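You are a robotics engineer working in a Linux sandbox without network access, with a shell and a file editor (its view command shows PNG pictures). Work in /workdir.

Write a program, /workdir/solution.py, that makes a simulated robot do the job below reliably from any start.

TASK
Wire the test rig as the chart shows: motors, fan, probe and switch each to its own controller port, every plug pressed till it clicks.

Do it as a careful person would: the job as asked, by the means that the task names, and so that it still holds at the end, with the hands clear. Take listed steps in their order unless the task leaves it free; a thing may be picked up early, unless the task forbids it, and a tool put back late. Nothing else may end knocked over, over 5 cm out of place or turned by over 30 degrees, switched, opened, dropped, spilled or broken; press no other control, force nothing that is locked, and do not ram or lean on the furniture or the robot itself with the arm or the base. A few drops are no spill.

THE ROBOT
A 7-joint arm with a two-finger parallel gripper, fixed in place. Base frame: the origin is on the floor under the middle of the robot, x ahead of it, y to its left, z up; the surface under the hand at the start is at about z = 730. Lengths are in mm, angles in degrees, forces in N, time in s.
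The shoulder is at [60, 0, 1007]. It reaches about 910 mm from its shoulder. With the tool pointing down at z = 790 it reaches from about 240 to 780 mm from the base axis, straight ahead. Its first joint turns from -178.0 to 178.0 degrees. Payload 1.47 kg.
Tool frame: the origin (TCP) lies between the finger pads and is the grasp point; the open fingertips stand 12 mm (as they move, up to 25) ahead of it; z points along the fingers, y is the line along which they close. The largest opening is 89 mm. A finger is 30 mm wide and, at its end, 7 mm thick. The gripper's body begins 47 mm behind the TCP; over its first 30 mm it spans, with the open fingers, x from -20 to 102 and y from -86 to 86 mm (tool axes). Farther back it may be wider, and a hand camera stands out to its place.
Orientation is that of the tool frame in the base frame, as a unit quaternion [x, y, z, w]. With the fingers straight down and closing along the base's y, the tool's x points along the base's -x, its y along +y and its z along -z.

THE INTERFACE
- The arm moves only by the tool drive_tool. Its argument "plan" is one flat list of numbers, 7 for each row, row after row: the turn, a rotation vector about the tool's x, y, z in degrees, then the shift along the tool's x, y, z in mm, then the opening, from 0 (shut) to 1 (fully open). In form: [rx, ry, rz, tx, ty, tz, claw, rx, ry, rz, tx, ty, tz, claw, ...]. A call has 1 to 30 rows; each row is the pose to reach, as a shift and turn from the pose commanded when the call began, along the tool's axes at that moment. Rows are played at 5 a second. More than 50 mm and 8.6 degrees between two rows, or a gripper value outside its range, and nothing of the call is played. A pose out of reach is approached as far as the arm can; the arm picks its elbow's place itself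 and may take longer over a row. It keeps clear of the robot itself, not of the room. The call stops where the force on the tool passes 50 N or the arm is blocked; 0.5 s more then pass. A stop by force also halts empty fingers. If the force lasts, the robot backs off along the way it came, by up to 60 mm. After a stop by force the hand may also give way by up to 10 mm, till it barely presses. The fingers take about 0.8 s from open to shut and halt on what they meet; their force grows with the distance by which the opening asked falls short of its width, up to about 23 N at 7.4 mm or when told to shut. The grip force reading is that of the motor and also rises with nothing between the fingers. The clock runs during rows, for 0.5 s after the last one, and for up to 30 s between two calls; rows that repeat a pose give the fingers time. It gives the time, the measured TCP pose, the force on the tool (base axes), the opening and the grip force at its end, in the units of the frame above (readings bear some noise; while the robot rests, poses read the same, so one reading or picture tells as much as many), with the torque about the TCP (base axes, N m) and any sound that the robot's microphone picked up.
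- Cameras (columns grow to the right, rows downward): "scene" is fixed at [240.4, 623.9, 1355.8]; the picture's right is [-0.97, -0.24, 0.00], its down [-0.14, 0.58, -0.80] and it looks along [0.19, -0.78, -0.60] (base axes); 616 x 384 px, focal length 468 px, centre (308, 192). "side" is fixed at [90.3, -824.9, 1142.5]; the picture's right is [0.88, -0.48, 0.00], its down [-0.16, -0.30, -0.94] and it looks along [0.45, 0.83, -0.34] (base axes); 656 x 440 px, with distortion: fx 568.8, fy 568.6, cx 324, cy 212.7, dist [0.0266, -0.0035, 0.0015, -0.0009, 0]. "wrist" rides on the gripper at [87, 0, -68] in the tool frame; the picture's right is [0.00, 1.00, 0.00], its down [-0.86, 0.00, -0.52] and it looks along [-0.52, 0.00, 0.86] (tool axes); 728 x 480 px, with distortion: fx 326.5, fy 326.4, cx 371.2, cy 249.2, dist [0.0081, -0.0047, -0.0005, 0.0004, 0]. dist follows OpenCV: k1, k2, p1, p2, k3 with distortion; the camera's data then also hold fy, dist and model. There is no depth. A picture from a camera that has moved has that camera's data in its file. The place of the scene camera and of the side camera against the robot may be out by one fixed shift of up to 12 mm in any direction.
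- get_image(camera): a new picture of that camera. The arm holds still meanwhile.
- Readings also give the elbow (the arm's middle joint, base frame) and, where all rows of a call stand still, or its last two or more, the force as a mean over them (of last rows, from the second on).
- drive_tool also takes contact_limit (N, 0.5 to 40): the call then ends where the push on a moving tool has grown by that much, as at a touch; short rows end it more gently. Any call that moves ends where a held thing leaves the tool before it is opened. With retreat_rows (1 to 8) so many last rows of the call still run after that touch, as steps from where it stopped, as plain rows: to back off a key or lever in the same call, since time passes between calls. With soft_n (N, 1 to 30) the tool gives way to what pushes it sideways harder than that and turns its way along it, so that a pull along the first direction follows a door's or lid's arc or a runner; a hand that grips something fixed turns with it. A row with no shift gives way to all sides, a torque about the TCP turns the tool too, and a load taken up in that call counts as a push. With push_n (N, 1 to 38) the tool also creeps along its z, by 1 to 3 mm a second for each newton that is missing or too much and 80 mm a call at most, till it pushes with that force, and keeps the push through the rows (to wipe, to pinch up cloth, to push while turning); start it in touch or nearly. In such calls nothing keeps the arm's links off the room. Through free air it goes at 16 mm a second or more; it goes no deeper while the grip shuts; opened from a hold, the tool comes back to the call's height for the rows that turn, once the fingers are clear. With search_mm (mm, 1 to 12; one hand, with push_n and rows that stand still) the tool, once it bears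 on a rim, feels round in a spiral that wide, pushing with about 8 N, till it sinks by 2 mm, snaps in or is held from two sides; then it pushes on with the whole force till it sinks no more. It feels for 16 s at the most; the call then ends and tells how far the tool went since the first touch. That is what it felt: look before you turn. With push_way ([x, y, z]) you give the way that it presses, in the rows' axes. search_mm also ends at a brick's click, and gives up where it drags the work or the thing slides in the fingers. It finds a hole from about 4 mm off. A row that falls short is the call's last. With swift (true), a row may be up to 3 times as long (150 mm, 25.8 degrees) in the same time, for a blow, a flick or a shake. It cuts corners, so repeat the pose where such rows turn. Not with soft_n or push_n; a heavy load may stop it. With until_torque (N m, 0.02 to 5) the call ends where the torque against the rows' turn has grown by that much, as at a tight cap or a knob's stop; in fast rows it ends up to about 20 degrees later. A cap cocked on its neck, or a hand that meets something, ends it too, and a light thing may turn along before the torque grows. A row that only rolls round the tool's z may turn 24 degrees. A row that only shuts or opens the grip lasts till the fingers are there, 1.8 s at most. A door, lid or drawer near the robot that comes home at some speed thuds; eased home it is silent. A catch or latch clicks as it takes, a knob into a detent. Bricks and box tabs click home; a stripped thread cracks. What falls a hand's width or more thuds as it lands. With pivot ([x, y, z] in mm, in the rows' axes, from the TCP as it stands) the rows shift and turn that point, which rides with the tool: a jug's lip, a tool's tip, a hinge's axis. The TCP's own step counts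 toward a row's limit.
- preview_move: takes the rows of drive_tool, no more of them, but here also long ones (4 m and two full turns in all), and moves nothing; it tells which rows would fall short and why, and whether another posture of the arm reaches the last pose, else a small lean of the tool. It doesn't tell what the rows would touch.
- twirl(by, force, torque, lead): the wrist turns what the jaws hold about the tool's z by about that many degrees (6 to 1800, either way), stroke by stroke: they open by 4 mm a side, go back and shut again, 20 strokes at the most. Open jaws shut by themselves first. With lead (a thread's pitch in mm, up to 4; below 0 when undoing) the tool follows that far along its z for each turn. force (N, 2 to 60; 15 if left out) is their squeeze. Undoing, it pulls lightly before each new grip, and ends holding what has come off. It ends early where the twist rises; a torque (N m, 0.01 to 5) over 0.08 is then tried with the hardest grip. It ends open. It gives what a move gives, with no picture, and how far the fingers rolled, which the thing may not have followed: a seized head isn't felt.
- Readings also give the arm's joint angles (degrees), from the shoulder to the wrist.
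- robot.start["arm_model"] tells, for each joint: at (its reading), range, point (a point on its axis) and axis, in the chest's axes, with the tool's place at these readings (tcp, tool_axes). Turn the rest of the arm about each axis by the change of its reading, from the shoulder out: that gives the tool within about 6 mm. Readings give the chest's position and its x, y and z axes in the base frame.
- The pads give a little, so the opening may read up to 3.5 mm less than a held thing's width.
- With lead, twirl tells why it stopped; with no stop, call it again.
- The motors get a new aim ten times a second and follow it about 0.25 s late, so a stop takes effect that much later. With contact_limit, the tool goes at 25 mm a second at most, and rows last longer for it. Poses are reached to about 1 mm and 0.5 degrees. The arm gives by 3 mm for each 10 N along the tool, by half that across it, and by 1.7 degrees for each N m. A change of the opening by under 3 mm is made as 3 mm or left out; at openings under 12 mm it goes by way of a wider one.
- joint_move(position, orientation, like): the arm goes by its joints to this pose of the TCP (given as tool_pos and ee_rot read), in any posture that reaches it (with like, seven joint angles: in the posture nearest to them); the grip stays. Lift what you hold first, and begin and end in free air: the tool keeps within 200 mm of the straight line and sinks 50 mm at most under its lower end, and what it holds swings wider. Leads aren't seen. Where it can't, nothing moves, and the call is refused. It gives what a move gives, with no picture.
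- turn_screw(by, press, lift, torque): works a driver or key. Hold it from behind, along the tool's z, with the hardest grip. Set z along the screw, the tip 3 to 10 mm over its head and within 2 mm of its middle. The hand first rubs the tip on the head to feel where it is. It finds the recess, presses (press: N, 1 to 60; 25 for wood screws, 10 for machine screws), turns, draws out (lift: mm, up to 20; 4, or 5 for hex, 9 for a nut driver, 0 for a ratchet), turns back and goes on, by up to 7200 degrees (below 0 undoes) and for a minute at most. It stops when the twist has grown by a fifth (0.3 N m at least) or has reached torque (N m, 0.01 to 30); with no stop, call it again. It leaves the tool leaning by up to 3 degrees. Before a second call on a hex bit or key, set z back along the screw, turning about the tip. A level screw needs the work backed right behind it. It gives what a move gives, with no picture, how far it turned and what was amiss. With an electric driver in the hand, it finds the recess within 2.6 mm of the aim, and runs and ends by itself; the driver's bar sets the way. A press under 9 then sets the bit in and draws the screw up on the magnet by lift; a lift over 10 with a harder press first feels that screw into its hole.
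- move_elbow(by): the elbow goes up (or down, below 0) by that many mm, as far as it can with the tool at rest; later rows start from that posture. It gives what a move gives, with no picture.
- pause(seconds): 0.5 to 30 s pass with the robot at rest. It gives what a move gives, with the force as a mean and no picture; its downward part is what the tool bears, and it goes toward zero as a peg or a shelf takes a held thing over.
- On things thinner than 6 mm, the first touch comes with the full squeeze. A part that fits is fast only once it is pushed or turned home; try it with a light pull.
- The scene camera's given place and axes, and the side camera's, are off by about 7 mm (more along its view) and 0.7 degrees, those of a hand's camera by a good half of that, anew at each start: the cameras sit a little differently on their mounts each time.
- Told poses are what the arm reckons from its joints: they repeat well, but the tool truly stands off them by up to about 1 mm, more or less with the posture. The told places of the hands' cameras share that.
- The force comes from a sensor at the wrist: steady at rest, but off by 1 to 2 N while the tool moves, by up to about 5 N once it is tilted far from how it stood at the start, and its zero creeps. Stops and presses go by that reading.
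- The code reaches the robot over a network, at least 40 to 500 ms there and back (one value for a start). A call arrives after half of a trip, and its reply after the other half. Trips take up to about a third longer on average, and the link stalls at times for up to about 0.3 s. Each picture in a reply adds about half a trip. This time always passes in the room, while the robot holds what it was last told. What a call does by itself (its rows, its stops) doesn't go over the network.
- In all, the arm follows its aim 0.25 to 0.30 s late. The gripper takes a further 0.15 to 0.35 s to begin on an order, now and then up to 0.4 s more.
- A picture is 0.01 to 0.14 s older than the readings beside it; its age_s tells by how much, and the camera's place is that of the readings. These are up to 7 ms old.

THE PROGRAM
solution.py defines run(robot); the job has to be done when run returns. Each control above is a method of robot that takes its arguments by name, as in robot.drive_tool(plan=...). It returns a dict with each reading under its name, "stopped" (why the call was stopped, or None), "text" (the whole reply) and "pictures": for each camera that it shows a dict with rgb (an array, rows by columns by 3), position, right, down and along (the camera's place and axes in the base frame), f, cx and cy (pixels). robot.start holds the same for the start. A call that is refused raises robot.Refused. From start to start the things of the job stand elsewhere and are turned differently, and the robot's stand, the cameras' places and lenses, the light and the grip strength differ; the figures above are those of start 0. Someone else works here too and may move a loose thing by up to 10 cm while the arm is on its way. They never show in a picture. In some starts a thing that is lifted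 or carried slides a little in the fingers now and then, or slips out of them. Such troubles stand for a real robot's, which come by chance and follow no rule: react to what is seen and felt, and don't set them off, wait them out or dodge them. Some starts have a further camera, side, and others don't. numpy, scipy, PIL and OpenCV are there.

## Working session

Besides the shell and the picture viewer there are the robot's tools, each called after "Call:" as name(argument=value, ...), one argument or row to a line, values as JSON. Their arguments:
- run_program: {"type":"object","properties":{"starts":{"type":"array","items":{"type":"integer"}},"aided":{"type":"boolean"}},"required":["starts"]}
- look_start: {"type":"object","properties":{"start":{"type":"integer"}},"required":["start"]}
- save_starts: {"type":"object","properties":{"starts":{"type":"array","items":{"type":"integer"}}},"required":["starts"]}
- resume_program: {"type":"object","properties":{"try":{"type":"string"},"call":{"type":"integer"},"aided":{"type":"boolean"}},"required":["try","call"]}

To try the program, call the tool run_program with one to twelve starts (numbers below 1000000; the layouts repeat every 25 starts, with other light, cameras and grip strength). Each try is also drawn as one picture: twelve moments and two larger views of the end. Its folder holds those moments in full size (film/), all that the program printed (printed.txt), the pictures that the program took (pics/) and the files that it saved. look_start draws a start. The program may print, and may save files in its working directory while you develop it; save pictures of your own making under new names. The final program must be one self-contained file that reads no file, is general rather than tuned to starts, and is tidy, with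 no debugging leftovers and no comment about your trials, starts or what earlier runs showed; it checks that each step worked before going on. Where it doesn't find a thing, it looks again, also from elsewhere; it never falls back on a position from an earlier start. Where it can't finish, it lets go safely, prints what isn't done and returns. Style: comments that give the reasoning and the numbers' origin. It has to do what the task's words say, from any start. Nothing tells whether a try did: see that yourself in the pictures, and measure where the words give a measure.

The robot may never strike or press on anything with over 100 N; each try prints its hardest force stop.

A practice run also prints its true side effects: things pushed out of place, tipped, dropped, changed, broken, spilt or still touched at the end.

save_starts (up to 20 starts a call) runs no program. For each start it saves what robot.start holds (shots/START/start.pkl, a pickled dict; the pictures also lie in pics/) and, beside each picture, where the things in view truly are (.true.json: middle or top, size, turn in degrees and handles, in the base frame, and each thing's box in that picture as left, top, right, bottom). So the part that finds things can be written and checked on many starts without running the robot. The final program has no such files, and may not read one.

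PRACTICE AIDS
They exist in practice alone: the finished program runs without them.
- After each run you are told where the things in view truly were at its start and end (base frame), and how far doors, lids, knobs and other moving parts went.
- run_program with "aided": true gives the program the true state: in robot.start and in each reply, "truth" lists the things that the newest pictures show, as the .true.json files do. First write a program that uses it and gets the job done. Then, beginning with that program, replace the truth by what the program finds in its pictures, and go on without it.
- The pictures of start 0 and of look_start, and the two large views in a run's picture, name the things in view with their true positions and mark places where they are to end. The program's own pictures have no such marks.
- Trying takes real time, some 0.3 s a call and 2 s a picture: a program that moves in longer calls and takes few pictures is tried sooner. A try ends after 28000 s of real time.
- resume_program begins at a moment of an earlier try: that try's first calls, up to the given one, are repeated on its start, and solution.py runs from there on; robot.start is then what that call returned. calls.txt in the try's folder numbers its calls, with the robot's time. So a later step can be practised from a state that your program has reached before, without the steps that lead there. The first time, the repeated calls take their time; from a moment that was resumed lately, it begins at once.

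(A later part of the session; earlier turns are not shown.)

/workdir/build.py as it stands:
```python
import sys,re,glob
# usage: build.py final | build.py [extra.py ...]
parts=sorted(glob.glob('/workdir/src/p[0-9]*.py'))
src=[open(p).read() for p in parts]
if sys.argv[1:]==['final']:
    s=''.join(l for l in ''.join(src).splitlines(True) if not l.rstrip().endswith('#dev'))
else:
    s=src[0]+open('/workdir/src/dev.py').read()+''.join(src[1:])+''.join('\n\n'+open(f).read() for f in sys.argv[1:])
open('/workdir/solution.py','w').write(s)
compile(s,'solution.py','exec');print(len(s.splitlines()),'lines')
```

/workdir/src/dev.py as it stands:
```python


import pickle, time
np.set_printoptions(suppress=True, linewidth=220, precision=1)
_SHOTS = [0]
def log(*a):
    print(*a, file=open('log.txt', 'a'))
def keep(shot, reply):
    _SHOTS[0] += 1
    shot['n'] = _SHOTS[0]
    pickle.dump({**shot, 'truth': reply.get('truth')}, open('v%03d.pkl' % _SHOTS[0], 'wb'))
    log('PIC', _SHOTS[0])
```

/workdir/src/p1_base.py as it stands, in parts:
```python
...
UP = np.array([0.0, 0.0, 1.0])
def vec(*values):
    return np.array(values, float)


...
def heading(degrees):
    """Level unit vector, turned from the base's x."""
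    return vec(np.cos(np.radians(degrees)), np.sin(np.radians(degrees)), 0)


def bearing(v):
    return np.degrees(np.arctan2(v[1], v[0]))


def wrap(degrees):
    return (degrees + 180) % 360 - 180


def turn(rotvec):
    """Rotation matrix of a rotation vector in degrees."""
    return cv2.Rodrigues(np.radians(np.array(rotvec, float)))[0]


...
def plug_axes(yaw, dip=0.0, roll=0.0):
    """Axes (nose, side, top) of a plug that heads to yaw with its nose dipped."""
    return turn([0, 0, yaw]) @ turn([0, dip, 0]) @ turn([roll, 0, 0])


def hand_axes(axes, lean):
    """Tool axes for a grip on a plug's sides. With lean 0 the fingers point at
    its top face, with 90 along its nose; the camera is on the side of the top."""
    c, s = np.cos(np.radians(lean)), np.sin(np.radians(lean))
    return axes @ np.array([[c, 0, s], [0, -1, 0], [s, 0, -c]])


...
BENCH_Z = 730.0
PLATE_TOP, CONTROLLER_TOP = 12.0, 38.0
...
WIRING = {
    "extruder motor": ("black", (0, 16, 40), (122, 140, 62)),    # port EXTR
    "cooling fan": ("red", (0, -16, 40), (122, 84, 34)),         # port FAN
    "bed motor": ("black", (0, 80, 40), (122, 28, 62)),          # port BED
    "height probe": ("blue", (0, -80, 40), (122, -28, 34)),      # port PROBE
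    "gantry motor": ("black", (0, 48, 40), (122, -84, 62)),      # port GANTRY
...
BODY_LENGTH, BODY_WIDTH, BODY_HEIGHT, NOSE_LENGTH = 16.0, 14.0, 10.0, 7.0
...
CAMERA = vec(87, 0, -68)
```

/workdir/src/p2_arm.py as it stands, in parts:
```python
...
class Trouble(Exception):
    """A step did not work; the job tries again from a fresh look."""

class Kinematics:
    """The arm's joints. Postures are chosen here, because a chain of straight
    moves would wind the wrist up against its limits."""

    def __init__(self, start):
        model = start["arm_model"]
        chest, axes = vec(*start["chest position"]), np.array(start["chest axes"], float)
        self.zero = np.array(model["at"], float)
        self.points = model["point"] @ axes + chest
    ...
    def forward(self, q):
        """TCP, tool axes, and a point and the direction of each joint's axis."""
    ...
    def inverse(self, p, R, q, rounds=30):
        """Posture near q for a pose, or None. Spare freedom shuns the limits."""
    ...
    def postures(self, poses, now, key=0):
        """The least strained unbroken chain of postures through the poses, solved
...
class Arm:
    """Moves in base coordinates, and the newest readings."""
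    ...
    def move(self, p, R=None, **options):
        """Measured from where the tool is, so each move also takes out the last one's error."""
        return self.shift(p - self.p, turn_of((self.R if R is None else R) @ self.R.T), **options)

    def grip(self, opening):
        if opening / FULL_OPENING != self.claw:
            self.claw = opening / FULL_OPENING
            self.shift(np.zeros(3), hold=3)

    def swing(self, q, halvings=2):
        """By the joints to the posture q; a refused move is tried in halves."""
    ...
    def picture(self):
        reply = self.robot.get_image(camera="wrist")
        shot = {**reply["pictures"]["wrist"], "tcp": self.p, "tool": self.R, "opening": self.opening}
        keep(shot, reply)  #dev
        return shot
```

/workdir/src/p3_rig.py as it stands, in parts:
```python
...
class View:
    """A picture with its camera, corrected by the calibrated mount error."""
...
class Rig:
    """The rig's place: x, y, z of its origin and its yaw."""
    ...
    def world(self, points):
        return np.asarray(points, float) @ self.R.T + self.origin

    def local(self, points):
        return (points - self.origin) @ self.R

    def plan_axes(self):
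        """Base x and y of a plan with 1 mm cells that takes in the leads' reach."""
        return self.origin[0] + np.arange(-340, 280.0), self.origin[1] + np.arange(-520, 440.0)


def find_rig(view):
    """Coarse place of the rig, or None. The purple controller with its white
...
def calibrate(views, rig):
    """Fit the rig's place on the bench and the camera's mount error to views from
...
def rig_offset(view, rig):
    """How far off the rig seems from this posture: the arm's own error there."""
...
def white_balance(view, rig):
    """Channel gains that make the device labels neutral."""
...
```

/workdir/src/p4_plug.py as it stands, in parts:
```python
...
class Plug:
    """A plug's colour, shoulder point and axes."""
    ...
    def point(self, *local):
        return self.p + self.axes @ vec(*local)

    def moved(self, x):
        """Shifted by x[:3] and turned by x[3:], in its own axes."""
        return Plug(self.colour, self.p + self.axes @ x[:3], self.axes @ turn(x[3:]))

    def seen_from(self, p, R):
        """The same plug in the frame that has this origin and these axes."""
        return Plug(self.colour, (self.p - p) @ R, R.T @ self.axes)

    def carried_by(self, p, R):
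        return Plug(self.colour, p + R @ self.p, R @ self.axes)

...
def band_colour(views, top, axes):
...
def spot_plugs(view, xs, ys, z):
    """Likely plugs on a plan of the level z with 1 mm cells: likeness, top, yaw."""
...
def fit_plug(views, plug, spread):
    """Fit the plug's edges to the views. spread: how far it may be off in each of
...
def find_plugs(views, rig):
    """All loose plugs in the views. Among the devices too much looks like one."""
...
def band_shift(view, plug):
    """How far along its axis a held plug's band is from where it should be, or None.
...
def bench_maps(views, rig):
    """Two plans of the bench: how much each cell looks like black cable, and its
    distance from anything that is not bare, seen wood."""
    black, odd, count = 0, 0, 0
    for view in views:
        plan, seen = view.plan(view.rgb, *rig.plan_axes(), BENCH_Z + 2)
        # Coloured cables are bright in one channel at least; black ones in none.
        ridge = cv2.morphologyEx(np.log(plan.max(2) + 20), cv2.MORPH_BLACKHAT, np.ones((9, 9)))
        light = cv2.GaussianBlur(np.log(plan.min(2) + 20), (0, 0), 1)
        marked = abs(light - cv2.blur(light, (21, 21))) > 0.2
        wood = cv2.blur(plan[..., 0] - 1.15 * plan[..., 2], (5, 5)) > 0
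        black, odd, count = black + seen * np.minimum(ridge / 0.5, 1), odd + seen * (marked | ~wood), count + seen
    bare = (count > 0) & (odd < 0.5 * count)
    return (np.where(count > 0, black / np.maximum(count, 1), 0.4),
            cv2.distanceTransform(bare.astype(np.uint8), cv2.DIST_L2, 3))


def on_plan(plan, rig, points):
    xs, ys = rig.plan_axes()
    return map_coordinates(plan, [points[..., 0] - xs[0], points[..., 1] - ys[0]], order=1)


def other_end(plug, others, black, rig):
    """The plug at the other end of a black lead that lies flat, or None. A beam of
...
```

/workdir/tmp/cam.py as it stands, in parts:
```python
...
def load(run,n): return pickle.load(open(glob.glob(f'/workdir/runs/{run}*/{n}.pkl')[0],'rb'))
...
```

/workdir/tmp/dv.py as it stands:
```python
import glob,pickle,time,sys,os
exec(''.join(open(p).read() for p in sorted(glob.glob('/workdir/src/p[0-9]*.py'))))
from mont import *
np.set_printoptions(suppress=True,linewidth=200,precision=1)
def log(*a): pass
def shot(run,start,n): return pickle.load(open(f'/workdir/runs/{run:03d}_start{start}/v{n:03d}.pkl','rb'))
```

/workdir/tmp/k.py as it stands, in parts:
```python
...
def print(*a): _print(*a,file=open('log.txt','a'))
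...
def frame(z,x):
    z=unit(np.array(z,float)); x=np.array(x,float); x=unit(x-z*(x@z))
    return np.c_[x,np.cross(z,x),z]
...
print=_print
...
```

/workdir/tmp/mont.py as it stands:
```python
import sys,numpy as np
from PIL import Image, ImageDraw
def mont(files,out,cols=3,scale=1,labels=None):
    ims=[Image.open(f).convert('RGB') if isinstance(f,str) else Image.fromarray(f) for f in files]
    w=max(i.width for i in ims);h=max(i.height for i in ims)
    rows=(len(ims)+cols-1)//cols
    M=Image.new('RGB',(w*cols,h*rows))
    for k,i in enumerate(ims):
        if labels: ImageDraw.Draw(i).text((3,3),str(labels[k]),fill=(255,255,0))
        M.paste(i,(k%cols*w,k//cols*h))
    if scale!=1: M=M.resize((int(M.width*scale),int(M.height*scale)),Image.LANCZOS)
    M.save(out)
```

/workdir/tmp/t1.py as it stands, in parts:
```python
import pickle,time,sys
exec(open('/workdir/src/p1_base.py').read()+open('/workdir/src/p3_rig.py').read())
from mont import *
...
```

View /workdir/tmp/a.png

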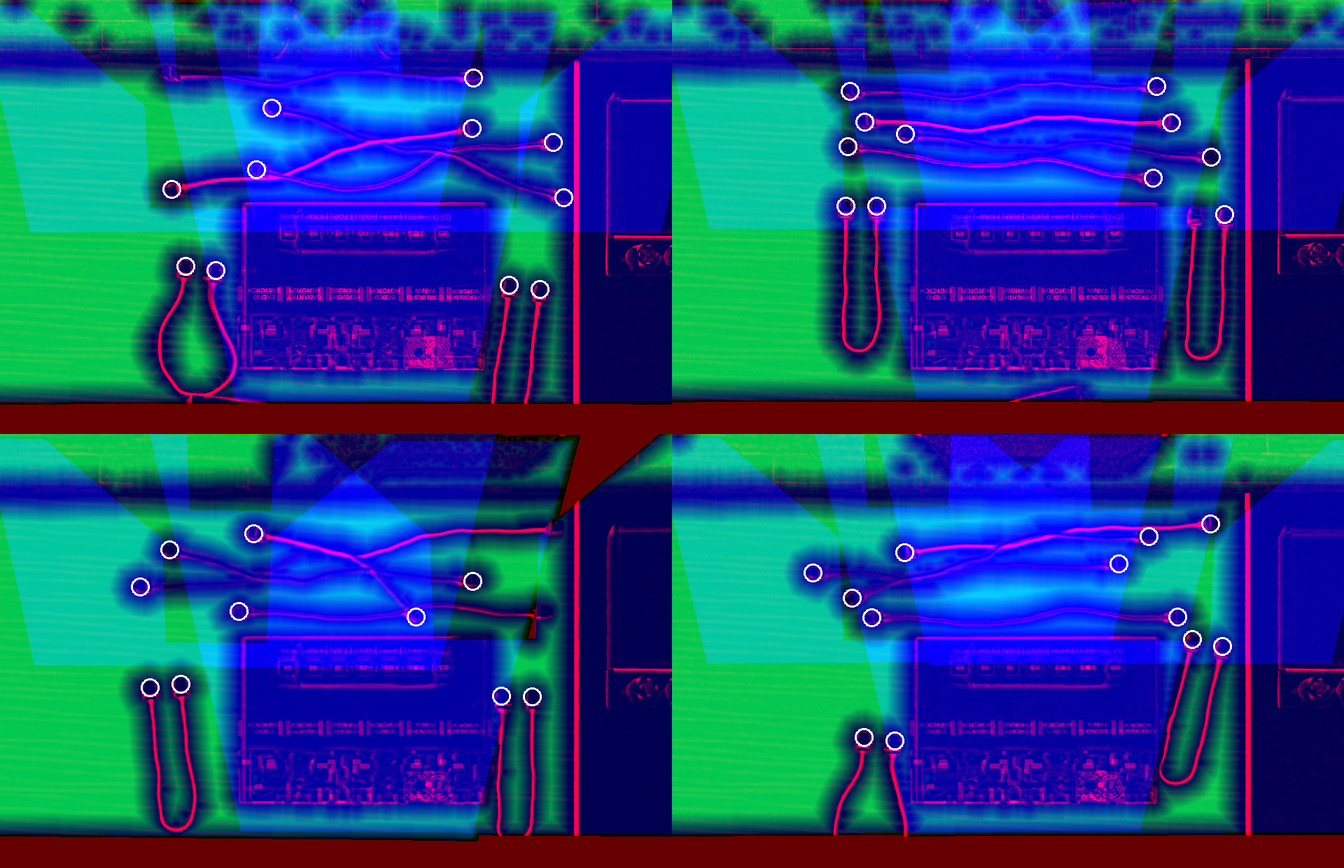

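```bash
cd /workdir && python - <<'EOF'
s=open('/workdir/src/p3_rig.py').read()
s=s.replace("np.arange(-340, 280.0)","np.arange(-340, 360.0)")
open('/workdir/src/p3_rig.py','w').write(s)
s=open('/workdir/src/p4_plug.py').read()
s=s.replace("black / np.maximum(count, 1), 0.4)","black / np.maximum(count, 1), 0.6)")
open('/workdir/src/p4_plug.py','w').write(s)
EOF
cat > src/p5_room.py <<'EOF'


# ---------------------------------------------------------------- room for the hand

def block(xs, ys, zs):
    """Points through a box, at most 12 mm apart."""
    spans = [np.linspace(a, b, int(np.ceil((b - a) / 12)) + 1) for a, b in (xs, ys, zs)]
    return np.stack(np.meshgrid(*spans), -1).reshape(-1, 3)


# The hand with its fingers 30 mm apart, measured in the room cameras' pictures.
HAND = np.vstack([
    block((-15, 15), (15, 24), (-47, 25)), block((-15, 15), (-24, -15), (-47, 25)),     # fingers
    block((-20, 20), (-67, 67), (-93, -30)),        # linkage and body
    block((-59, -36), (-18, 18), (-135, -93)),      # box under the hand
    block((78, 113), (-14, 14), (-90, -64)),        # camera
    block((-42, 42), (-42, 42), (-260, -136))])     # wrist


def clearance(rig, p, R, standing=(), lying=()):
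    """Least gap between the hand and the things beside or under it. standing are
    the sockets that hold a plug, lying are loose plugs."""
    x, y, z = rig.local(p + HAND @ R.T).T
    # Boxes: x from, x to, y from, y to, top. Grown by 6 mm for the gaps between points.
    boxes = [(-50, 180, -172, 172, PLATE_TOP), (-33, 19, -118, 118, 40), (100, 180, -172, 172, 63),
             (-400, 400, 345, 900, 45), (-400, 400, -900, -470, 45)]     # other people's things
    boxes += [(sx - 5, sx + 5, sy - 7, sy + 7, sz + 22) for sx, sy, sz in standing]
    boxes += [(m[0] - 6, m[0] + 6, m[1] - 6, m[1] + 6, m[2] + 6) for m in (rig.local(q.middle) for q in lying)]
    floor = np.zeros(len(x))
    for x0, x1, y0, y1, top in boxes:
        over = (x > x0 - 6) & (x < x1 + 6) & (y > y0 - 6) & (y < y1 + 6)
        floor[over] = np.maximum(floor[over], top)
    # The chart leans back from a foot 200 mm behind the ports; askew, its ends come nearer.
    chart = 200 - 0.25 * np.minimum(abs(y), 280) + 0.3 * z - x
    return min((z - floor).min(), np.where((abs(y) < 290) & (z < 330), chart, np.inf).min())


def headroom(rig, p, R):
    """Gap over the height that arched leads reach: 220 mm on the rig, 70 around it."""
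    x, y, z = rig.local(p + HAND[::3] @ R.T).T
    return min((z - np.where((x > -50) & (abs(y) < 200), 220, 70)).min(), clearance(rig, p, R))


def view_pose(target, distance, yaw, lean):
    """Tool pose that shows the target in the middle of the part of the picture which
    the fingers leave free. With lean 19 the camera is right above it."""
    R = hand_axes(plug_axes(yaw), lean)
    return target - R @ (CAMERA + distance * vec(-np.sin(np.radians(19)), 0, np.cos(np.radians(19)))), R


# A plug lies flat but goes in nose down, so one grip has to serve both: the hand
# leans 66 degrees when it picks (more, and the box under it meets the bench), and
# then stands 24 degrees from upright over the socket.
LEAN = 66.0
HEEL = vec(-15, 0, 25)      # the finger's corner that is lowest at the pick


def pick_pose(plug, heel_behind):
    """The fingers' heels just off the bench, so far behind the plug's shoulder."""
    R = hand_axes(plug_axes(plug.yaw), LEAN)
    heel = plug.p - heel_behind * heading(plug.yaw)
    return vec(heel[0], heel[1], BENCH_Z + 0.7) - R @ HEEL, R


def seat_pose(rig, socket, held):
    """Tool pose with the held plug home in the socket. The camera faces the robot:
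    on every other side it would meet the devices, the plugs or the chart."""
    R = plug_axes(rig.yaw + 180, 90) @ held.axes.T
    return rig.world(socket) - R @ held.p, R


def carry_poses(pick, seat, top):
    """From over the pick to over the seat at the height top: nose down, then about."""
    start, yaw = pick[0] + 45 * UP, bearing(pick[1][:, 2])
    about = wrap(bearing(seat[1][:, 0]) - yaw)
    turns = max(2, int(np.ceil(abs(about) / 50)))
    steps = [(0, 0, 0, 0), (0.12, 0.6, 45, 0), (0.3, 1, 90, 0)]
    steps += [(0.3 + 0.7 * k / turns, 1, 90, about * k / turns) for k in range(1, turns + 1)]
    return [(vec(*(start + (seat[0] - start) * along)[:2], start[2] + (top - start[2]) * up),
             hand_axes(plug_axes(yaw + turned, dip), LEAN)) for along, up, dip, turned in steps]
EOF
cat > src/p6_job.py <<'EOF'


# ---------------------------------------------------------------- the job

GRASP_OPENING = 30.0        # leaves 8 mm beside a plug
NEUTRAL = vec(0, -20, 0, 125, 0, 55, 0)     # hand high over the bench's front, every joint free

# Rig-frame target, distance and lean of the views that cover the leads' reach.
OVERVIEW = [((-20, -20, 5), 400, 19), ((100, -230, 5), 390, 32), ((100, 200, 5), 390, 32),
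            ((-135, 140, 5), 320, 12), ((-135, -180, 5), 320, 12)]

# Tries at a socket, in mm along the rig's x and y. The mouth takes an error of
# 1 mm; x is along the camera's line of sight and so the less certain.
PECKS = [(0, 0), (1.4, 0), (-1.4, 0), (0, 1.2), (0, -1.2), (2.8, 0), (-2.8, 0), (4.2, 0), (-4.2, 0)]


class Job:
    def __init__(self, robot):
        self.arm = Arm(robot)
        self.kinematics = self.arm.kinematics
        self.rig, self.mount, self.gain = None, np.zeros(6), np.ones(3)
        self.filled = []        # sockets whose plug has clicked
        self.plugs, self.black, self.room = [], None, None

    # ------------------------------------------------------------ moving and looking

    def sweep_gap(self, a, b):
        """Least headroom on the way between two postures, against that at its ends."""
        gaps = []
        for t in np.linspace(0, 1, 12):
            p, R, points, _ = self.kinematics.forward(a + (b - a) * t)
            over = headroom(self.rig, p, R) if self.rig else p[2] - BENCH_Z - 180
            gaps.append(min(over, points[3, 2] - BENCH_Z - 200, np.hypot(*p[:2]) - 200))
        return min(gaps) - min(gaps[0], gaps[-1], 10)

    def travel(self, q):
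        """The empty hand to a posture, by way of a high one if the direct way is low."""
        vias = [NEUTRAL] + [(self.arm.q + q) / 2 * vec(1, 0, 1, 0, 1, 0, 1) + vec(0, j2, 0, 120, 0, 60, 0) for j2 in (0, -30)]
        for end in (self.arm.q, q):
            p, R = self.kinematics.forward(end)[:2]
            vias.append(self.kinematics.inverse(p + 130 * UP, R, end))
        routes = [[q]] + [[via, q] for via in vias if via is not None]
        if vias[-1] is not None and vias[-2] is not None:
            routes += [[*vias[-2:], q], [vias[-2], NEUTRAL, vias[-1], q]]
        best = (-np.inf, None)
        for route in routes:
            gap = min(self.sweep_gap(a, b) for a, b in zip([self.arm.q] + route, route))
            best = max(best, (gap, route), key=lambda option: option[0])
            if gap > -12:
                break
        log("travel", len(best[1]), round(best[0]))  #dev
        for posture in best[1]:
            self.arm.swing(posture)

    def view(self):
        return View(self.arm.picture(), self.mount, self.gain)

    def look(self, target, distance, yaw=0, lean=19):
        """A view of the target, with another lean if need be; None if out of reach."""
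        for change in (0, -12, 12, -24):
            chain = self.kinematics.postures([view_pose(target, distance, yaw, lean + change)], self.arm.q)
            if chain:
                self.travel(chain[0])
                return self.view()
        return None

    def survey(self):
        """Find the rig, and calibrate the hand camera on it."""
        self.arm.grip(0)
        for x, y, distance in ((560, 0, 400), (480, 120, 430), (480, -120, 430), (660, 0, 400)):
            view = self.look(vec(x, y, BENCH_Z), distance)
            rig = view and find_rig(view)
            if rig is None:
                continue
            rig, _, error = calibrate([view], rig)
            if error < 0.7:
                views = [self.look(rig.world((40, 0, 25)), 270, rig.yaw + yaw, lean)
                         for yaw, lean in ((0, 40), (-80, 5), (80, 5), (160, -10))]
                rig, mount, error = calibrate([view] + [v for v in views if v], rig)
                log("rig", rig.origin, rig.yaw, mount, error)  #dev
                if error < 0.7:
                    self.rig, self.mount, self.gain = rig, mount, white_balance(view, rig)
                    return
        raise Trouble("the rig was not found")

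    def overview(self, attempt=0):
        """Find the loose plugs; every further attempt looks from other places."""
        self.arm.grip(0)
        aside = 45 * heading(137 * attempt) * (attempt > 0)
        views = [self.look(self.rig.world(target) + aside, distance, self.rig.yaw, lean)
                 for target, distance, lean in OVERVIEW]
        views = [view for view in views if view]
        self.plugs = find_plugs(views, self.rig)
        self.black, self.room = bench_maps(views, self.rig)
        for plug in self.plugs: log("  plug", plug, self.rig.local(plug.middle), len(plug.views))  #dev

    def refind(self, plug):
        """The plug from close by, since it may have been moved meanwhile."""
        view = self.view()
        xs, ys = (c + np.arange(-50, 50.0) for c in plug.p[:2])
        for _, top, yaw in sorted(spot_plugs(view, xs, ys, plug.p[2] + 5), key=lambda spot: -spot[0]):
            turned = wrap(yaw - plug.yaw)
            if abs(turned) < 30 and band_colour([view], top, plug_axes(yaw)) == plug.colour:
                guess = Plug(plug.colour, top - 5 * UP, turn([0, 0, turned]) @ plug.axes)
                fitted = fit_plug([view], guess, vec(5, 5, 0.3, 1, 1, 30))
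                log("  refind", fitted, (fitted.p - plug.p) @ plug.axes)  #dev
                if fitted.score > 0.55 and np.linalg.norm(fitted.p - plug.p) < 15:
                    return fitted
        raise Trouble(f"the {plug.colour} plug is no longer where it was")

    def touch_down(self, p, R, limit=3.0):
        """Down to 4 mm under p at most, till something is felt; how far over p that was."""
        self.arm.move(p + 7 * UP, R, step=5, contact_limit=6)
        if not self.arm.stopped:
            self.arm.move(p - 4 * UP, R, step=1.5, contact_limit=limit)
        return self.arm.p[2] - p[2]

    def others(self, plug):
        return [other for other in self.plugs if np.linalg.norm(other.middle - plug.middle) > 6]

    # ------------------------------------------------------------ laying a plug out

    def route(self, plug, socket):
        """Postures from over the plug to over the socket, or None if it cannot be picked
        as it lies. The controller's top keeps the fingers 12 mm behind the shoulder."""
        if plug.axes[2, 2] < np.cos(np.radians(9)) or abs(plug.middle[2] - BENCH_Z - BODY_HEIGHT / 2) > 2.2:
            return None
        pick = pick_pose(plug, heel_behind(socket))
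        if clearance(self.rig, *pick, self.filled, self.others(plug)) < 0:
            return None
        level = Plug(plug.colour, vec(*plug.p[:2], BENCH_Z + BODY_HEIGHT / 2), plug_axes(plug.yaw))
        seat = seat_pose(self.rig, socket, level.seen_from(*pick))
        # To a port the way is free; to a device it leads over the arched leads.
        top = seat[0][2] + 75 if is_port(socket) else BENCH_Z + 250
        poses = [(pick[0] + 110 * UP, pick[1]), pick, *carry_poses(pick, seat, top), seat]
        return self.kinematics.postures(poses, self.arm.q, key=1)

    def free_spot(self, plug, socket, anchor):
        """A place on bare bench from which the plug can be picked, with its cable
        trailing straight back toward the anchor."""
        options = []
        for x, y in np.mgrid[-230:-89:20, -300:301:25].reshape(2, -1).T:
            p = self.rig.world((x, y, BODY_HEIGHT / 2))
            away = p - anchor
            reach = np.hypot(*away[:2])
            if not 150 < reach < (290 if anchor[2] > BENCH_Z + 20 else 420):
                continue
            for bend in range(-60, 61, 20):
                spot = Plug(plug.colour, p, plug_axes(bearing(away) + bend))
                room = min(on_plan(self.room, self.rig, np.array([spot.point(-5, 0, 0), spot.point(-20, 0, 0)])))
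                cost = (abs(bend) / 30 + abs(reach - 230) / 80 + max(0, 28 - room) / 4
                        + np.linalg.norm(p - plug.p) / 250 + abs(np.cos(np.radians(spot.yaw - bearing(p)))) ** 2)
                options.append((cost, len(options), spot))
        for _, _, spot in sorted(options)[:60]:
            if self.route(spot, socket):
                yield spot

    def lay_out(self, plug, socket, anchor):
        """Take the plug from straight above and lay it where it can be picked."""
        arm = self.arm
        # The fingertips stay 1 mm under the plug's middle, so cables beside it pass below them.
        grasp = plug.middle + (HEEL[2] - 1) * UP
        for spot in self.free_spot(plug, socket, anchor):
            about, place = wrap(spot.yaw - plug.yaw), spot.middle + (HEEL[2] - 1) * UP
            lift = max(grasp[2] + 25, BENCH_Z + (95 if self.rig.local(grasp)[0] > -70 else 55))
            for flip in (0, 180):
                def pose(p, z, share):
                    return vec(*p[:2], z), hand_axes(plug_axes(plug.yaw + flip + about * share), 0)

                poses = [pose(grasp, grasp[2] + 110, 0), pose(grasp, grasp[2], 0), pose(grasp, lift, 0)]
                poses += [pose(grasp + (place - grasp) * t, lift, t) for t in (1 / 3, 2 / 3, 1)] + [pose(place, place[2], 1)]
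                if clearance(self.rig, *poses[1], self.filled) < -1:
                    continue
                chain = self.kinematics.postures(poses, arm.q, key=1)
                if chain:
                    break
            else:
                continue
            break
        else:
            raise Trouble(f"found no way to lay the {plug.colour} plug out")
        log("LAY", plug, "->", spot, self.rig.local(spot.p), flip)  #dev
        arm.grip(GRASP_OPENING)
        self.travel(chain[0])
        arm.move(grasp + 30 * UP, poses[1][1], step=15)
        plug = self.refind(plug)
        grasp, R = plug.middle + (HEEL[2] - 1) * UP, hand_axes(plug_axes(plug.yaw + flip), 0)
        arm.move(grasp + 14 * UP, R, step=8)
        arm.move(grasp, R, step=3, contact_limit=4)
        arm.grip(0)
        if not 8 < arm.opening < 17:
            raise Trouble(f"the fingers missed the {plug.colour} plug")
        arm.move(vec(*grasp[:2], lift), step=10)
        for posture in chain[3:6]:
            arm.swing(posture)
        arm.move(place + 12 * UP, poses[-1][1], step=10)
        arm.move(place - UP, step=3, contact_limit=3)
        arm.grip(GRASP_OPENING)
        arm.shift(110 * UP, step=20)

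    # ------------------------------------------------------------ plugging in

    def pick(self, plug, socket, chain):
        """Grip the plug for the socket; returns it in the tool's frame."""
        arm, behind = self.arm, heel_behind(socket)
        arm.grip(GRASP_OPENING)
        self.travel(chain[0])
        p, R = pick_pose(plug, behind)
        arm.move(p + 18 * UP, R, step=15)
        plug = self.refind(Plug(plug.colour, vec(*plug.p[:2], BENCH_Z + BODY_HEIGHT / 2), plug_axes(plug.yaw)))
        for _ in range(3):
            p, R = pick_pose(plug, behind)
            early = self.touch_down(p, R)
            if early > 1.5:
                raise Awkward(f"something lies under the fingers beside the {plug.colour} plug")
            bench = (arm.p + arm.R @ HEEL)[2]
            arm.shift(0.6 * UP)
            arm.grip(0)
            if abs(arm.opening - BODY_WIDTH) > 1.2:
                raise Awkward(f"the fingers did not shut on the {plug.colour} plug's sides")
            # The pads have centred the plug and squared it; the bench gave its height.
            side = arm.R[:, 1]
            centred = plug.p - side * ((plug.p - arm.p) @ side)
            plug = Plug(plug.colour, vec(*centred[:2], bench + BODY_HEIGHT / 2), plug_axes(bearing(side) + 90))
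            view = self.view()
            shift = band_shift(view, plug)
            plug = fit_plug([view], plug.moved(vec(shift or 0, 0, 0, 0, 0, 0)), vec(3, 1, 0.05, 0.2, 0.2, 1))
            found = (plug.p - arm.p - arm.R @ HEEL) @ plug.axes[:, 0]
            log("  grip early %.1f behind %.1f" % (early, found), plug)  #dev
            if shift is not None and plug.score > 0.4 and -0.8 < found - behind < 1.2:
                return plug.seen_from(arm.p, arm.R)
            arm.grip(GRASP_OPENING)
            arm.shift(8 * UP)
        raise Awkward(f"got no good grip on the {plug.colour} plug")

    def aim(self, socket, held):
        """Hover over the socket and return the pose that seats the plug, from one
        picture of both, so that the arm's and the camera's errors cancel."""
        arm = self.arm
        p, R = seat_pose(self.rig, socket, held)
        arm.move(p + 45 * UP, R, step=12)
        arm.move(p + (NOSE_LENGTH + 7) * UP, R, step=5, contact_limit=8)
        view = self.view()
        shift = band_shift(view, held.carried_by(arm.p, arm.R))
        p, R = seat_pose(self.rig, socket, held.moved(vec(shift or 0, 0, 0, 0, 0, 0)))
        return p + rig_offset(view, self.rig), R

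    def press(self, p, R):
        """One try at a socket. The tool is steered back onto the line at every step,
        because the arm drifts sideways under load. True if the plug clicked."""
        arm = self.arm
        for _ in range(3):
            arm.move(p + (NOSE_LENGTH + 1.8) * UP, R, hold=1)
            if np.linalg.norm((arm.p - p)[:2]) < 0.5:
                break
        rest, heard = arm.force[2], len(arm.sounds)
        for _ in range(14):
            arm.move(vec(*(p + 0.3 * (arm.p - p))[:2], arm.p[2] - 2), R, hold=1)
            depth, push = NOSE_LENGTH - (arm.p[2] - p[2]), arm.force[2] - rest
            log("   press", (arm.p - p)[:2], "depth %.1f push %.1f" % (depth, push), arm.sounds[heard:])  #dev
            if "snap" in arm.sounds[heard:]:
                return True
            # The rim is stiff, while the socket lets the nose in by 1.5 mm at 8 N.
            if (push > 7 and depth < 1) or push > 26 or depth > NOSE_LENGTH + 3:
                break
        for _ in range(4):
            if arm.p[2] < p[2] + NOSE_LENGTH + 1:
                arm.move(vec(*p[:2], arm.p[2] + 5), R, step=3)
        return False

    def plug_in(self, plug, socket, chain):
        arm = self.arm
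        held = self.pick(plug, socket, chain)
        arm.shift(45 * UP, step=12)
        for posture in chain[3:-1]:
            arm.swing(posture)
        if arm.opening < 8:
            raise Trouble(f"the {plug.colour} plug slipped from the fingers")
        p, R = self.aim(socket, held)
        for dx, dy in PECKS:
            if self.press(p + self.rig.R @ vec(dx, dy, 0), R):
                self.filled.append(socket)
                log("SEATED", socket, (dx, dy), arm.p - p)  #dev
                break
        else:
            raise Trouble(f"the {plug.colour} plug did not go in")
        arm.grip(24)
        self.withdraw()

    def withdraw(self):
        """Straight up and away from the cable; a plug pulls out at 10 N."""
        arm = self.arm
        arm.shift(30 * UP, step=5, contact_limit=6)
        arm.move(vec(*arm.p[:2], BENCH_Z + 260), step=20)

    def let_go(self):
        self.arm.grip(GRASP_OPENING)
        self.arm.move(vec(*self.arm.p[:2], max(self.arm.p[2], BENCH_Z + (260 if self.rig.local(self.arm.p)[0] > -60 else 140))), step=15)

    def connect(self, socket, choose, port=None):
        """Put one of the plugs that choose offers into the socket."""
        awkward = []
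        for attempt in range(8):
            try:
                self.overview(attempt // 2)
                plugs = choose()
                if not plugs:
                    raise Trouble("the plug was not seen")
                for plug in plugs:
                    tried = any(np.linalg.norm(plug.p - p) < 10 for p in awkward)
                    chain = None if tried else self.route(plug, socket)
                    if chain:
                        log("PICK", plug, socket)  #dev
                        self.plug_in(plug, socket, chain)
                        return plug
                plug = plugs[0]
                self.lay_out(plug, socket, self.rig.world(port) if port else plug.point(-150, 0, 0))
            except Trouble as trouble:
                log("TROUBLE", trouble)  #dev
                if isinstance(trouble, Awkward):
                    awkward.append(plug.p)
                self.let_go()
                last = trouble
        raise Trouble("gave up")

    def wire(self, name):
        colour, port, socket = WIRING[name]
        rest = []

        def of_colour():
            return [plug for plug in self.plugs if plug.colour == colour]

        def first_end():
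            plugs = of_colour()
            if colour == "black" and len(plugs) > 2:
                pairs = [(plug, other_end(plug, plugs, self.black, self.rig)) for plug in plugs]
                pairs = sorted([pair for pair in pairs if pair[1]], key=lambda pair: self.rig.local(pair[0].p + pair[1].p - self.rig.origin)[0])
                if not pairs:
                    return []
                rest[:] = [plug for plug in plugs if plug not in pairs[0]]
                plugs = list(pairs[0])
            # The end farther from the port goes first, so the other one is dragged least.
            return sorted(plugs, key=lambda plug: -np.linalg.norm(plug.p - self.rig.world(port)))

        def second_end():
            plugs = of_colour()
            if rest:
                plugs = [plug for plug in plugs if all(np.linalg.norm(plug.p - other.p) > 12 for other in rest)]
                if len(plugs) > 1:
                    plugs = [plug for plug in plugs if not other_end(plug, of_colour(), self.black, self.rig)]
            return plugs if len(plugs) == 1 else []

        self.connect(port, first_end)
        self.connect(socket, second_end, port)


def is_port(socket):
    return socket[0] == 0


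def heel_behind(socket):
    return 12.0 if is_port(socket) else 9.0


ORDER = ["height probe", "cooling fan", "end switch", "gantry motor", "bed motor", "extruder motor"]


def run(robot):
    job = Job(robot)
    done = []
    try:
        job.survey()
        for name in ORDER:
            job.wire(name)
            done.append(name)
        job.overview()
    except Trouble as trouble:
        print(f"Stopped: {trouble}. Not wired: {', '.join(name for name in ORDER if name not in done)}.")
    print(len(job.filled), job.arm.sounds)  #dev
EOF
python - <<'EOF'
s=open('/workdir/src/p2_arm.py').read()
s=s.replace('''class Kinematics:''','''class Awkward(Trouble):
    """A plug cannot be gripped as it lies."""


class Kinematics:''')
open('/workdir/src/p2_arm.py','w').write(s)
EOF
cd tmp && cat > t4.py <<'EOF'
from dv import *
cal=pickle.load(open('cal14.pkl','rb'))
class R: pass
for s in (2,4,8,11):
    r=R();r.start=pickle.load(open(f'../shots/{s}/start.pkl','rb'));j=Job(r);o,y,m,g=cal[s];j.rig=Rig(*o,y);j.arm.q=NEUTRAL
    n=len(glob.glob(f'../runs/014_start{s}/v*.pkl'))
    V=[View(shot(14,s,k),m,g) for k in range(5,n+1)]
    j.plugs=find_plugs(V,j.rig);j.black,j.room=bench_maps(V,j.rig)
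    print(s,j.rig.origin,j.kinematics.forward(NEUTRAL)[0],[bool(j.kinematics.postures([view_pose(j.rig.world(t),d,0,l)],NEUTRAL)) for t,d,l in OVERVIEW])
    for p in j.plugs:
        t=time.time();_,port,so=WIRING[{'black':'bed motor','red':'cooling fan','blue':'height probe','yellow':'end switch'}[p.colour]]
        a=j.route(p,port);b=j.route(p,so)
        msg=''
        if not a:
            sp=next(j.free_spot(p,port,p.point(-150,0,0)),None); msg=sp and (j.rig.local(sp.p)[:2],round(sp.yaw))
        print('  ',p.colour,j.rig.local(p.p)[:2],round(p.yaw),a and round(max(map(j.kinematics.strain,a)),1),b and round(max(map(j.kinematics.strain,b)),1),'%.1fs'%(time.time()-t),msg)
EOF
python t4.py
```

```text
2 [599.3  85.  730. ] [ 515.8    0.1 1080.4] [True, True, True, True, True]
   black [ 73.2 251.4] 172 None None 0.4s (array([-190.,  225.]), -179)
   black [ 67.2 207.9] 172 None None 0.5s (array([-190.,  225.]), 175)
   black [ -68.5 -274.5] -77 None None 0.5s (array([-190., -300.]), -117)
   yellow [-185.7 -131.9] -102 0.3 0.3 1.0s 
   black [  40.7 -254.7] 172 None None 0.8s (array([-150., -300.]), -176)
   black [-156.8  153.6] 99 None None 0.5s (array([-210.,  225.]), 109)
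   black [  46.9 -211.5] 172 None None 0.5s (array([-130., -300.]), -168)
   blue [-136.8  270.4] 94 1.4 0.8 0.8s 
   blue [ -97.4 -153.3] -103 None None 0.5s (array([-130., -225.]), -107)
   yellow [-58.3 285.3] 76 None None 0.5s (array([-210.,  250.]), 136)
   red [-229.   155.6] 90 1.2 1.2 0.7s 
4 [548.3  35.  730. ] [ 515.9    0.1 1080.5] [True, True, True, True, True]
   black [ -45.8 -227.2] 180 None None 1.1s (array([-190., -300.]), -166)
   black [-166.2 -244.1] -90 1.0 1.0 0.8s 
   black [-164.6  194.1] 90 1.2 1.2 0.9s 
   red [-216.8  172.7] 92 1.4 1.5 1.1s 
   black [-33.2 269.9] 177 None None 0.5s (array([-190.,  250.]), -178)
   red [-209.3 -265.3] -89 None None 1.1s (array([ -90., -300.]), -96)
   yellow [-148.9 -186. ] -95 0.4 0.9 0.8s 
   blue [-130.5 -268.2] -96 0.7 0.5 0.9s 
   blue [-84.8 167.4] 85 None None 0.7s (array([-190.,  250.]), 111)
   yellow [-115.5  250.5] 85 0.9 0.8 0.9s 
   black [ -46.1 -271.2] 179 None None 0.5s (array([-110., -300.]), -153)
8 [497.6 -64.  730. ] [ 515.9    0.5 1080.6] [True, True, True, True, True]
   red [-121.7 -320. ] -88 None None 1.0s (array([-210.,   25.]), 113)
   black [ 34.7 196.4] 179 None None 0.7s (array([-150.,  250.]), 170)
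   yellow [-174.6 -277.4] -105 1.0 1.0 1.2s 
   blue [ -86.4 -178.5] -90 None None 0.9s (array([-210., -225.]), -122)
   black [ 35.2 240.4] 179 None None 1.1s (array([-150.,  250.]), 178)
   black [  17.9 -261.7] -174 None None 0.7s (array([ -90., -300.]), -148)
   black [-197.5 -157.1] -104 1.1 1.1 1.2s 
   black [  22.2 -305.9] -174 None None 0.7s (array([ -90., -300.]), -138)
   red [-78.5  74.4] 42 None None 2.2s (array([-170.,  200.]), 105)
   yellow [-129.2  155.8] 86 0.7 0.8 1.2s 
11 [497.4  34.6 730. ] [ 515.8    0.1 1080.7] [True, True, True, True, True]
   red [-141.4 -318.3] -88 None None 0.6s (array([-110.,    0.]), 78)
   black [  93.6 -245.7] 175 None None 0.5s (array([ -90., -300.]), -133)
   black [-170.3 -186.9] -83 None None 3.2s (array([-190., -275.]), -110)
   yellow [-105.3 -262.5] -67 None 1.9 1.2s (array([-190., -300.]), -98)
   black [-46.8 223.2] 167 None None 0.8s (array([-110.,  250.]), 164)
   yellow [-193.2  161.8] 91 None None 3.5s (array([-170.,  225.]), 105)
   black [  98.1 -202.1] 174 None None 0.5s (array([ -90., -300.]), -146)
   blue [-77.8 202.9] 90 None None 0.6s (array([-170.,  250.]), 115)
   blue [ -78.  -234.7] -90 None 0.7 1.0s (array([-210., -275.]), -125)
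   red [-154.8  118.8] 94 0.9 0.9 1.0s 
   black [-211.7  249.6] 95 None None 2.4s (array([-110., -100.]), -66)
   black [-36.3 266.1] 166 None None 0.7s (array([-130.,  250.]), 175)
```

```bash
cd /workdir && sed -i 's/block((-20, 20), (-67, 67), (-93, -30)),  /block((-20, 20), (-67, 67), (-93, -47)),  /' src/p5_room.py && echo 'ORDER=ORDER[:2]' > x.py && python build.py x.py
```

```text
1172 lines
```

Call:
run_program(
  starts=[2,4,8,11],
  aided=true,
)

```text
start 2: the program ran to its end; ended at 138 s after 115 calls; force stops 0; side effects: none; picture: runs/015_start2/film.png
truly, at the start (base frame, mm): black motor lead middle [786.0, 298.0, 732.0]; motor lead plug middle [678.0, 335.0, 735.0], turned -98.0 degrees; motor lead plug middle [673.0, 292.0, 735.0], turned -98.0 degrees; red fan lead middle [366.0, 23.0, 732.0]; fan lead plug middle [367.0, 235.0, 735.0], turned 180.0 degrees; fan lead plug middle [365.0, -188.0, 735.0], turned 0.0 degrees; black motor lead middle [485.0, 23.0, 733.0]; motor lead plug middle [443.0, 230.0, 735.0], turned -171.0 degrees; motor lead plug middle [528.0, -184.0, 735.0], turned 12.0 degrees; blue probe lead middle [497.0, 142.0, 732.0]; probe lead plug middle [463.0, 348.0, 735.0], turned -176.0 degrees; probe lead plug middle [503.0, -63.0, 735.0], turned -14.0 degrees; black motor lead middle [752.0, -156.0, 732.0]; motor lead plug middle [652.0, -129.0, 735.0], turned -98.0 degrees; motor lead plug middle [646.0, -173.0, 735.0], turned -98.0 degrees; yellow switch lead middle [473.0, 162.0, 733.0]
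truly, at the end (base frame, mm): black motor lead middle [786.0, 298.0, 732.0]; motor lead plug middle [678.0, 335.0, 735.0], turned -98.0 degrees; motor lead plug middle [673.0, 292.0, 735.0], turned -98.0 degrees; red fan lead middle [366.0, 23.0, 732.0]; fan lead plug middle [367.0, 235.0, 735.0], turned 180.0 degrees; fan lead plug middle [365.0, -188.0, 735.0], turned 0.0 degrees; black motor lead middle [485.0, 23.0, 733.0]; motor lead plug middle [443.0, 230.0, 735.0], turned -171.0 degrees; motor lead plug middle [528.0, -184.0, 735.0], turned 12.0 degrees; blue probe lead middle [497.0, 142.0, 732.0]; probe lead plug middle [463.0, 348.0, 735.0], turned -176.0 degrees; probe lead plug middle [503.0, -63.0, 735.0], turned -14.0 degrees; black motor lead middle [752.0, -156.0, 732.0]; motor lead plug middle [652.0, -129.0, 735.0], turned -98.0 degrees; motor lead plug middle [646.0, -173.0, 735.0], turned -98.0 degrees; yellow switch lead middle [473.0, 162.0, 733.0]
Stopped: gave up. Not wired: height probe, cooling fan.
0 []

start 4: the program ran to its end; ended at 126 s after 95 calls; force stops 0; side effects: none; picture: runs/015_start4/film.png
truly, at the start (base frame, mm): black motor lead middle [632.0, 277.0, 732.0]; motor lead plug middle [522.0, 305.0, 735.0], turned -93.0 degrees; motor lead plug middle [520.0, 261.0, 735.0], turned -93.0 degrees; red fan lead middle [335.0, -12.0, 732.0]; fan lead plug middle [332.0, 200.0, 735.0], turned -179.0 degrees; fan lead plug middle [339.0, -223.0, 735.0], turned 1.0 degrees; black motor lead middle [383.0, 10.0, 732.0]; motor lead plug middle [384.0, 221.0, 735.0], turned 180.0 degrees; motor lead plug middle [382.0, -202.0, 735.0], turned 0.0 degrees; blue probe lead middle [440.0, -16.0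, 732.0]; probe lead plug middle [462.0, 195.0, 735.0], turned 174.0 degrees; probe lead plug middle [418.0, -226.0, 735.0], turned -6.0 degrees; black motor lead middle [621.0, -215.0, 732.0]; motor lead plug middle [510.0, -193.0, 735.0], turned -90.0 degrees; motor lead plug middle [510.0, -237.0, 735.0], turned -90.0 degrees; yellow switch lead middle [416.0, 67.0, 732.0]
truly, at the end (base frame, mm): black motor lead middle [632.0, 277.0, 732.0]; motor lead plug middle [522.0, 305.0, 735.0], turned -93.0 degrees; motor lead plug middle [520.0, 261.0, 735.0], turned -93.0 degrees; red fan lead middle [335.0, -12.0, 732.0]; fan lead plug middle [332.0, 200.0, 735.0], turned -179.0 degrees; fan lead plug middle [339.0, -223.0, 735.0], turned 1.0 degrees; black motor lead middle [383.0, 10.0, 732.0]; motor lead plug middle [384.0, 221.0, 735.0], turned 180.0 degrees; motor lead plug middle [382.0, -202.0, 735.0], turned 0.0 degrees; blue probe lead middle [440.0, -16.0, 732.0]; probe lead plug middle [462.0, 195.0, 735.0], turned 174.0 degrees; probe lead plug middle [418.0, -226.0, 735.0], turned -6.0 degrees; black motor lead middle [621.0, -215.0, 732.0]; motor lead plug middle [510.0, -193.0, 735.0], turned -90.0 degrees; motor lead plug middle [510.0, -237.0, 735.0], turned -90.0 degrees; yellow switch lead middle [416.0, 67.0, 732.0]
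Stopped: gave up. Not wired: height probe, cooling fan.
0 []

start 8: the program ran to its end; ended at 99 s after 89 calls; force stops 0; side effects: none; picture: runs/015_start8/film.png
truly, at the start (base frame, mm): black motor lead middle [652.0, 152.0, 732.0]; motor lead plug middle [541.0, 175.0, 735.0], turned -91.0 degrees; motor lead plug middle [540.0, 131.0, 735.0], turned -91.0 degrees; red fan lead middle [358.0, -174.0, 734.0]; fan lead plug middle [414.0, 4.0, 738.0], turned 131.0 degrees; fan lead plug middle [377.0, -377.0, 735.0], turned 2.0 degrees; black motor lead middle [310.0, -7.0, 733.0]; motor lead plug middle [294.0, 203.0, 735.0], turned -178.0 degrees; motor lead plug middle [302.0, -214.0, 735.0], turned -13.0 degrees; blue probe lead middle [413.0, -24.0, 732.0]; probe lead plug middle [414.0, 188.0, 735.0], turned 180.0 degrees; probe lead plug middle [412.0, -235.0, 735.0], turned 0.0 degrees; black motor lead middle [636.0, -337.0, 732.0]; motor lead plug middle [523.0, -326.0, 735.0], turned -84.0 degrees; motor lead plug middle [528.0, -370.0, 735.0], turned -84.0 degrees; yellow switch lead middle [356.0, -128.0, 733.0]
truly, at the end (base frame, mm): black motor lead middle [652.0, 152.0, 732.0]; motor lead plug middle [541.0, 175.0, 735.0], turned -91.0 degrees; motor lead plug middle [540.0, 131.0, 735.0], turned -91.0 degrees; red fan lead middle [358.0, -174.0, 734.0]; fan lead plug middle [414.0, 4.0, 738.0], turned 131.0 degrees; fan lead plug middle [377.0, -377.0, 735.0], turned 2.0 degrees; black motor lead middle [310.0, -7.0, 733.0]; motor lead plug middle [294.0, 203.0, 735.0], turned -178.0 degrees; motor lead plug middle [302.0, -214.0, 735.0], turned -13.0 degrees; blue probe lead middle [413.0, -24.0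, 732.0]; probe lead plug middle [414.0, 188.0, 735.0], turned 180.0 degrees; probe lead plug middle [412.0, -235.0, 735.0], turned 0.0 degrees; black motor lead middle [636.0, -337.0, 732.0]; motor lead plug middle [523.0, -326.0, 735.0], turned -84.0 degrees; motor lead plug middle [528.0, -370.0, 735.0], turned -84.0 degrees; yellow switch lead middle [356.0, -128.0, 733.0]
Stopped: gave up. Not wired: height probe, cooling fan.
0 []

start 11: the program ran to its end; ended at 182 s after 118 calls; force stops 0; side effects: none; picture: runs/015_start11/film.png
truly, at the start (base frame, mm): black motor lead middle [572.0, 252.0, 732.0]; motor lead plug middle [469.0, 300.0, 735.0], turned -103.0 degrees; motor lead plug middle [459.0, 257.0, 735.0], turned -103.0 degrees; red fan lead middle [353.0, -65.0, 732.0]; fan lead plug middle [344.0, 147.0, 735.0], turned -175.0 degrees; fan lead plug middle [356.0, -276.0, 735.0], turned 1.0 degrees; black motor lead middle [304.0, 66.0, 732.0]; motor lead plug middle [287.0, 278.0, 735.0], turned -175.0 degrees; motor lead plug middle [327.0, -145.0, 735.0], turned 8.0 degrees; blue probe lead middle [420.0, 19.0, 732.0]; probe lead plug middle [420.0, 231.0, 735.0], turned -180.0 degrees; probe lead plug middle [420.0, -192.0, 735.0], turned 0.0 degrees; black motor lead middle [706.0, -201.0, 732.0]; motor lead plug middle [603.0, -168.0, 735.0], turned -95.0 degrees; motor lead plug middle [599.0, -211.0, 735.0], turned -95.0 degrees; yellow switch lead middle [330.0, -18.0, 735.0]
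truly, at the end (base frame, mm): black motor lead middle [572.0, 252.0, 732.0]; motor lead plug middle [469.0, 300.0, 735.0], turned -103.0 degrees; motor lead plug middle [459.0, 257.0, 735.0], turned -103.0 degrees; red fan lead middle [353.0, -65.0, 732.0]; fan lead plug middle [344.0, 147.0, 735.0], turned -175.0 degrees; fan lead plug middle [356.0, -276.0, 735.0], turned 1.0 degrees; black motor lead middle [304.0, 66.0, 732.0]; motor lead plug middle [287.0, 278.0, 735.0], turned -175.0 degrees; motor lead plug middle [327.0, -145.0, 735.0], turned 8.0 degrees; blue probe lead middle [420.0, 19.0, 732.0]; probe lead plug middle [420.0, 231.0, 735.0], turned -180.0 degrees; probe lead plug middle [421.0, -192.0, 735.0], turned 0.0 degrees; black motor lead middle [706.0, -201.0, 732.0]; motor lead plug middle [603.0, -168.0, 735.0], turned -95.0 degrees; motor lead plug middle [599.0, -211.0, 735.0], turned -95.0 degrees; yellow switch lead middle [330.0, -18.0, 735.0]
Stopped: gave up. Not wired: height probe, cooling fan.
0 []
```

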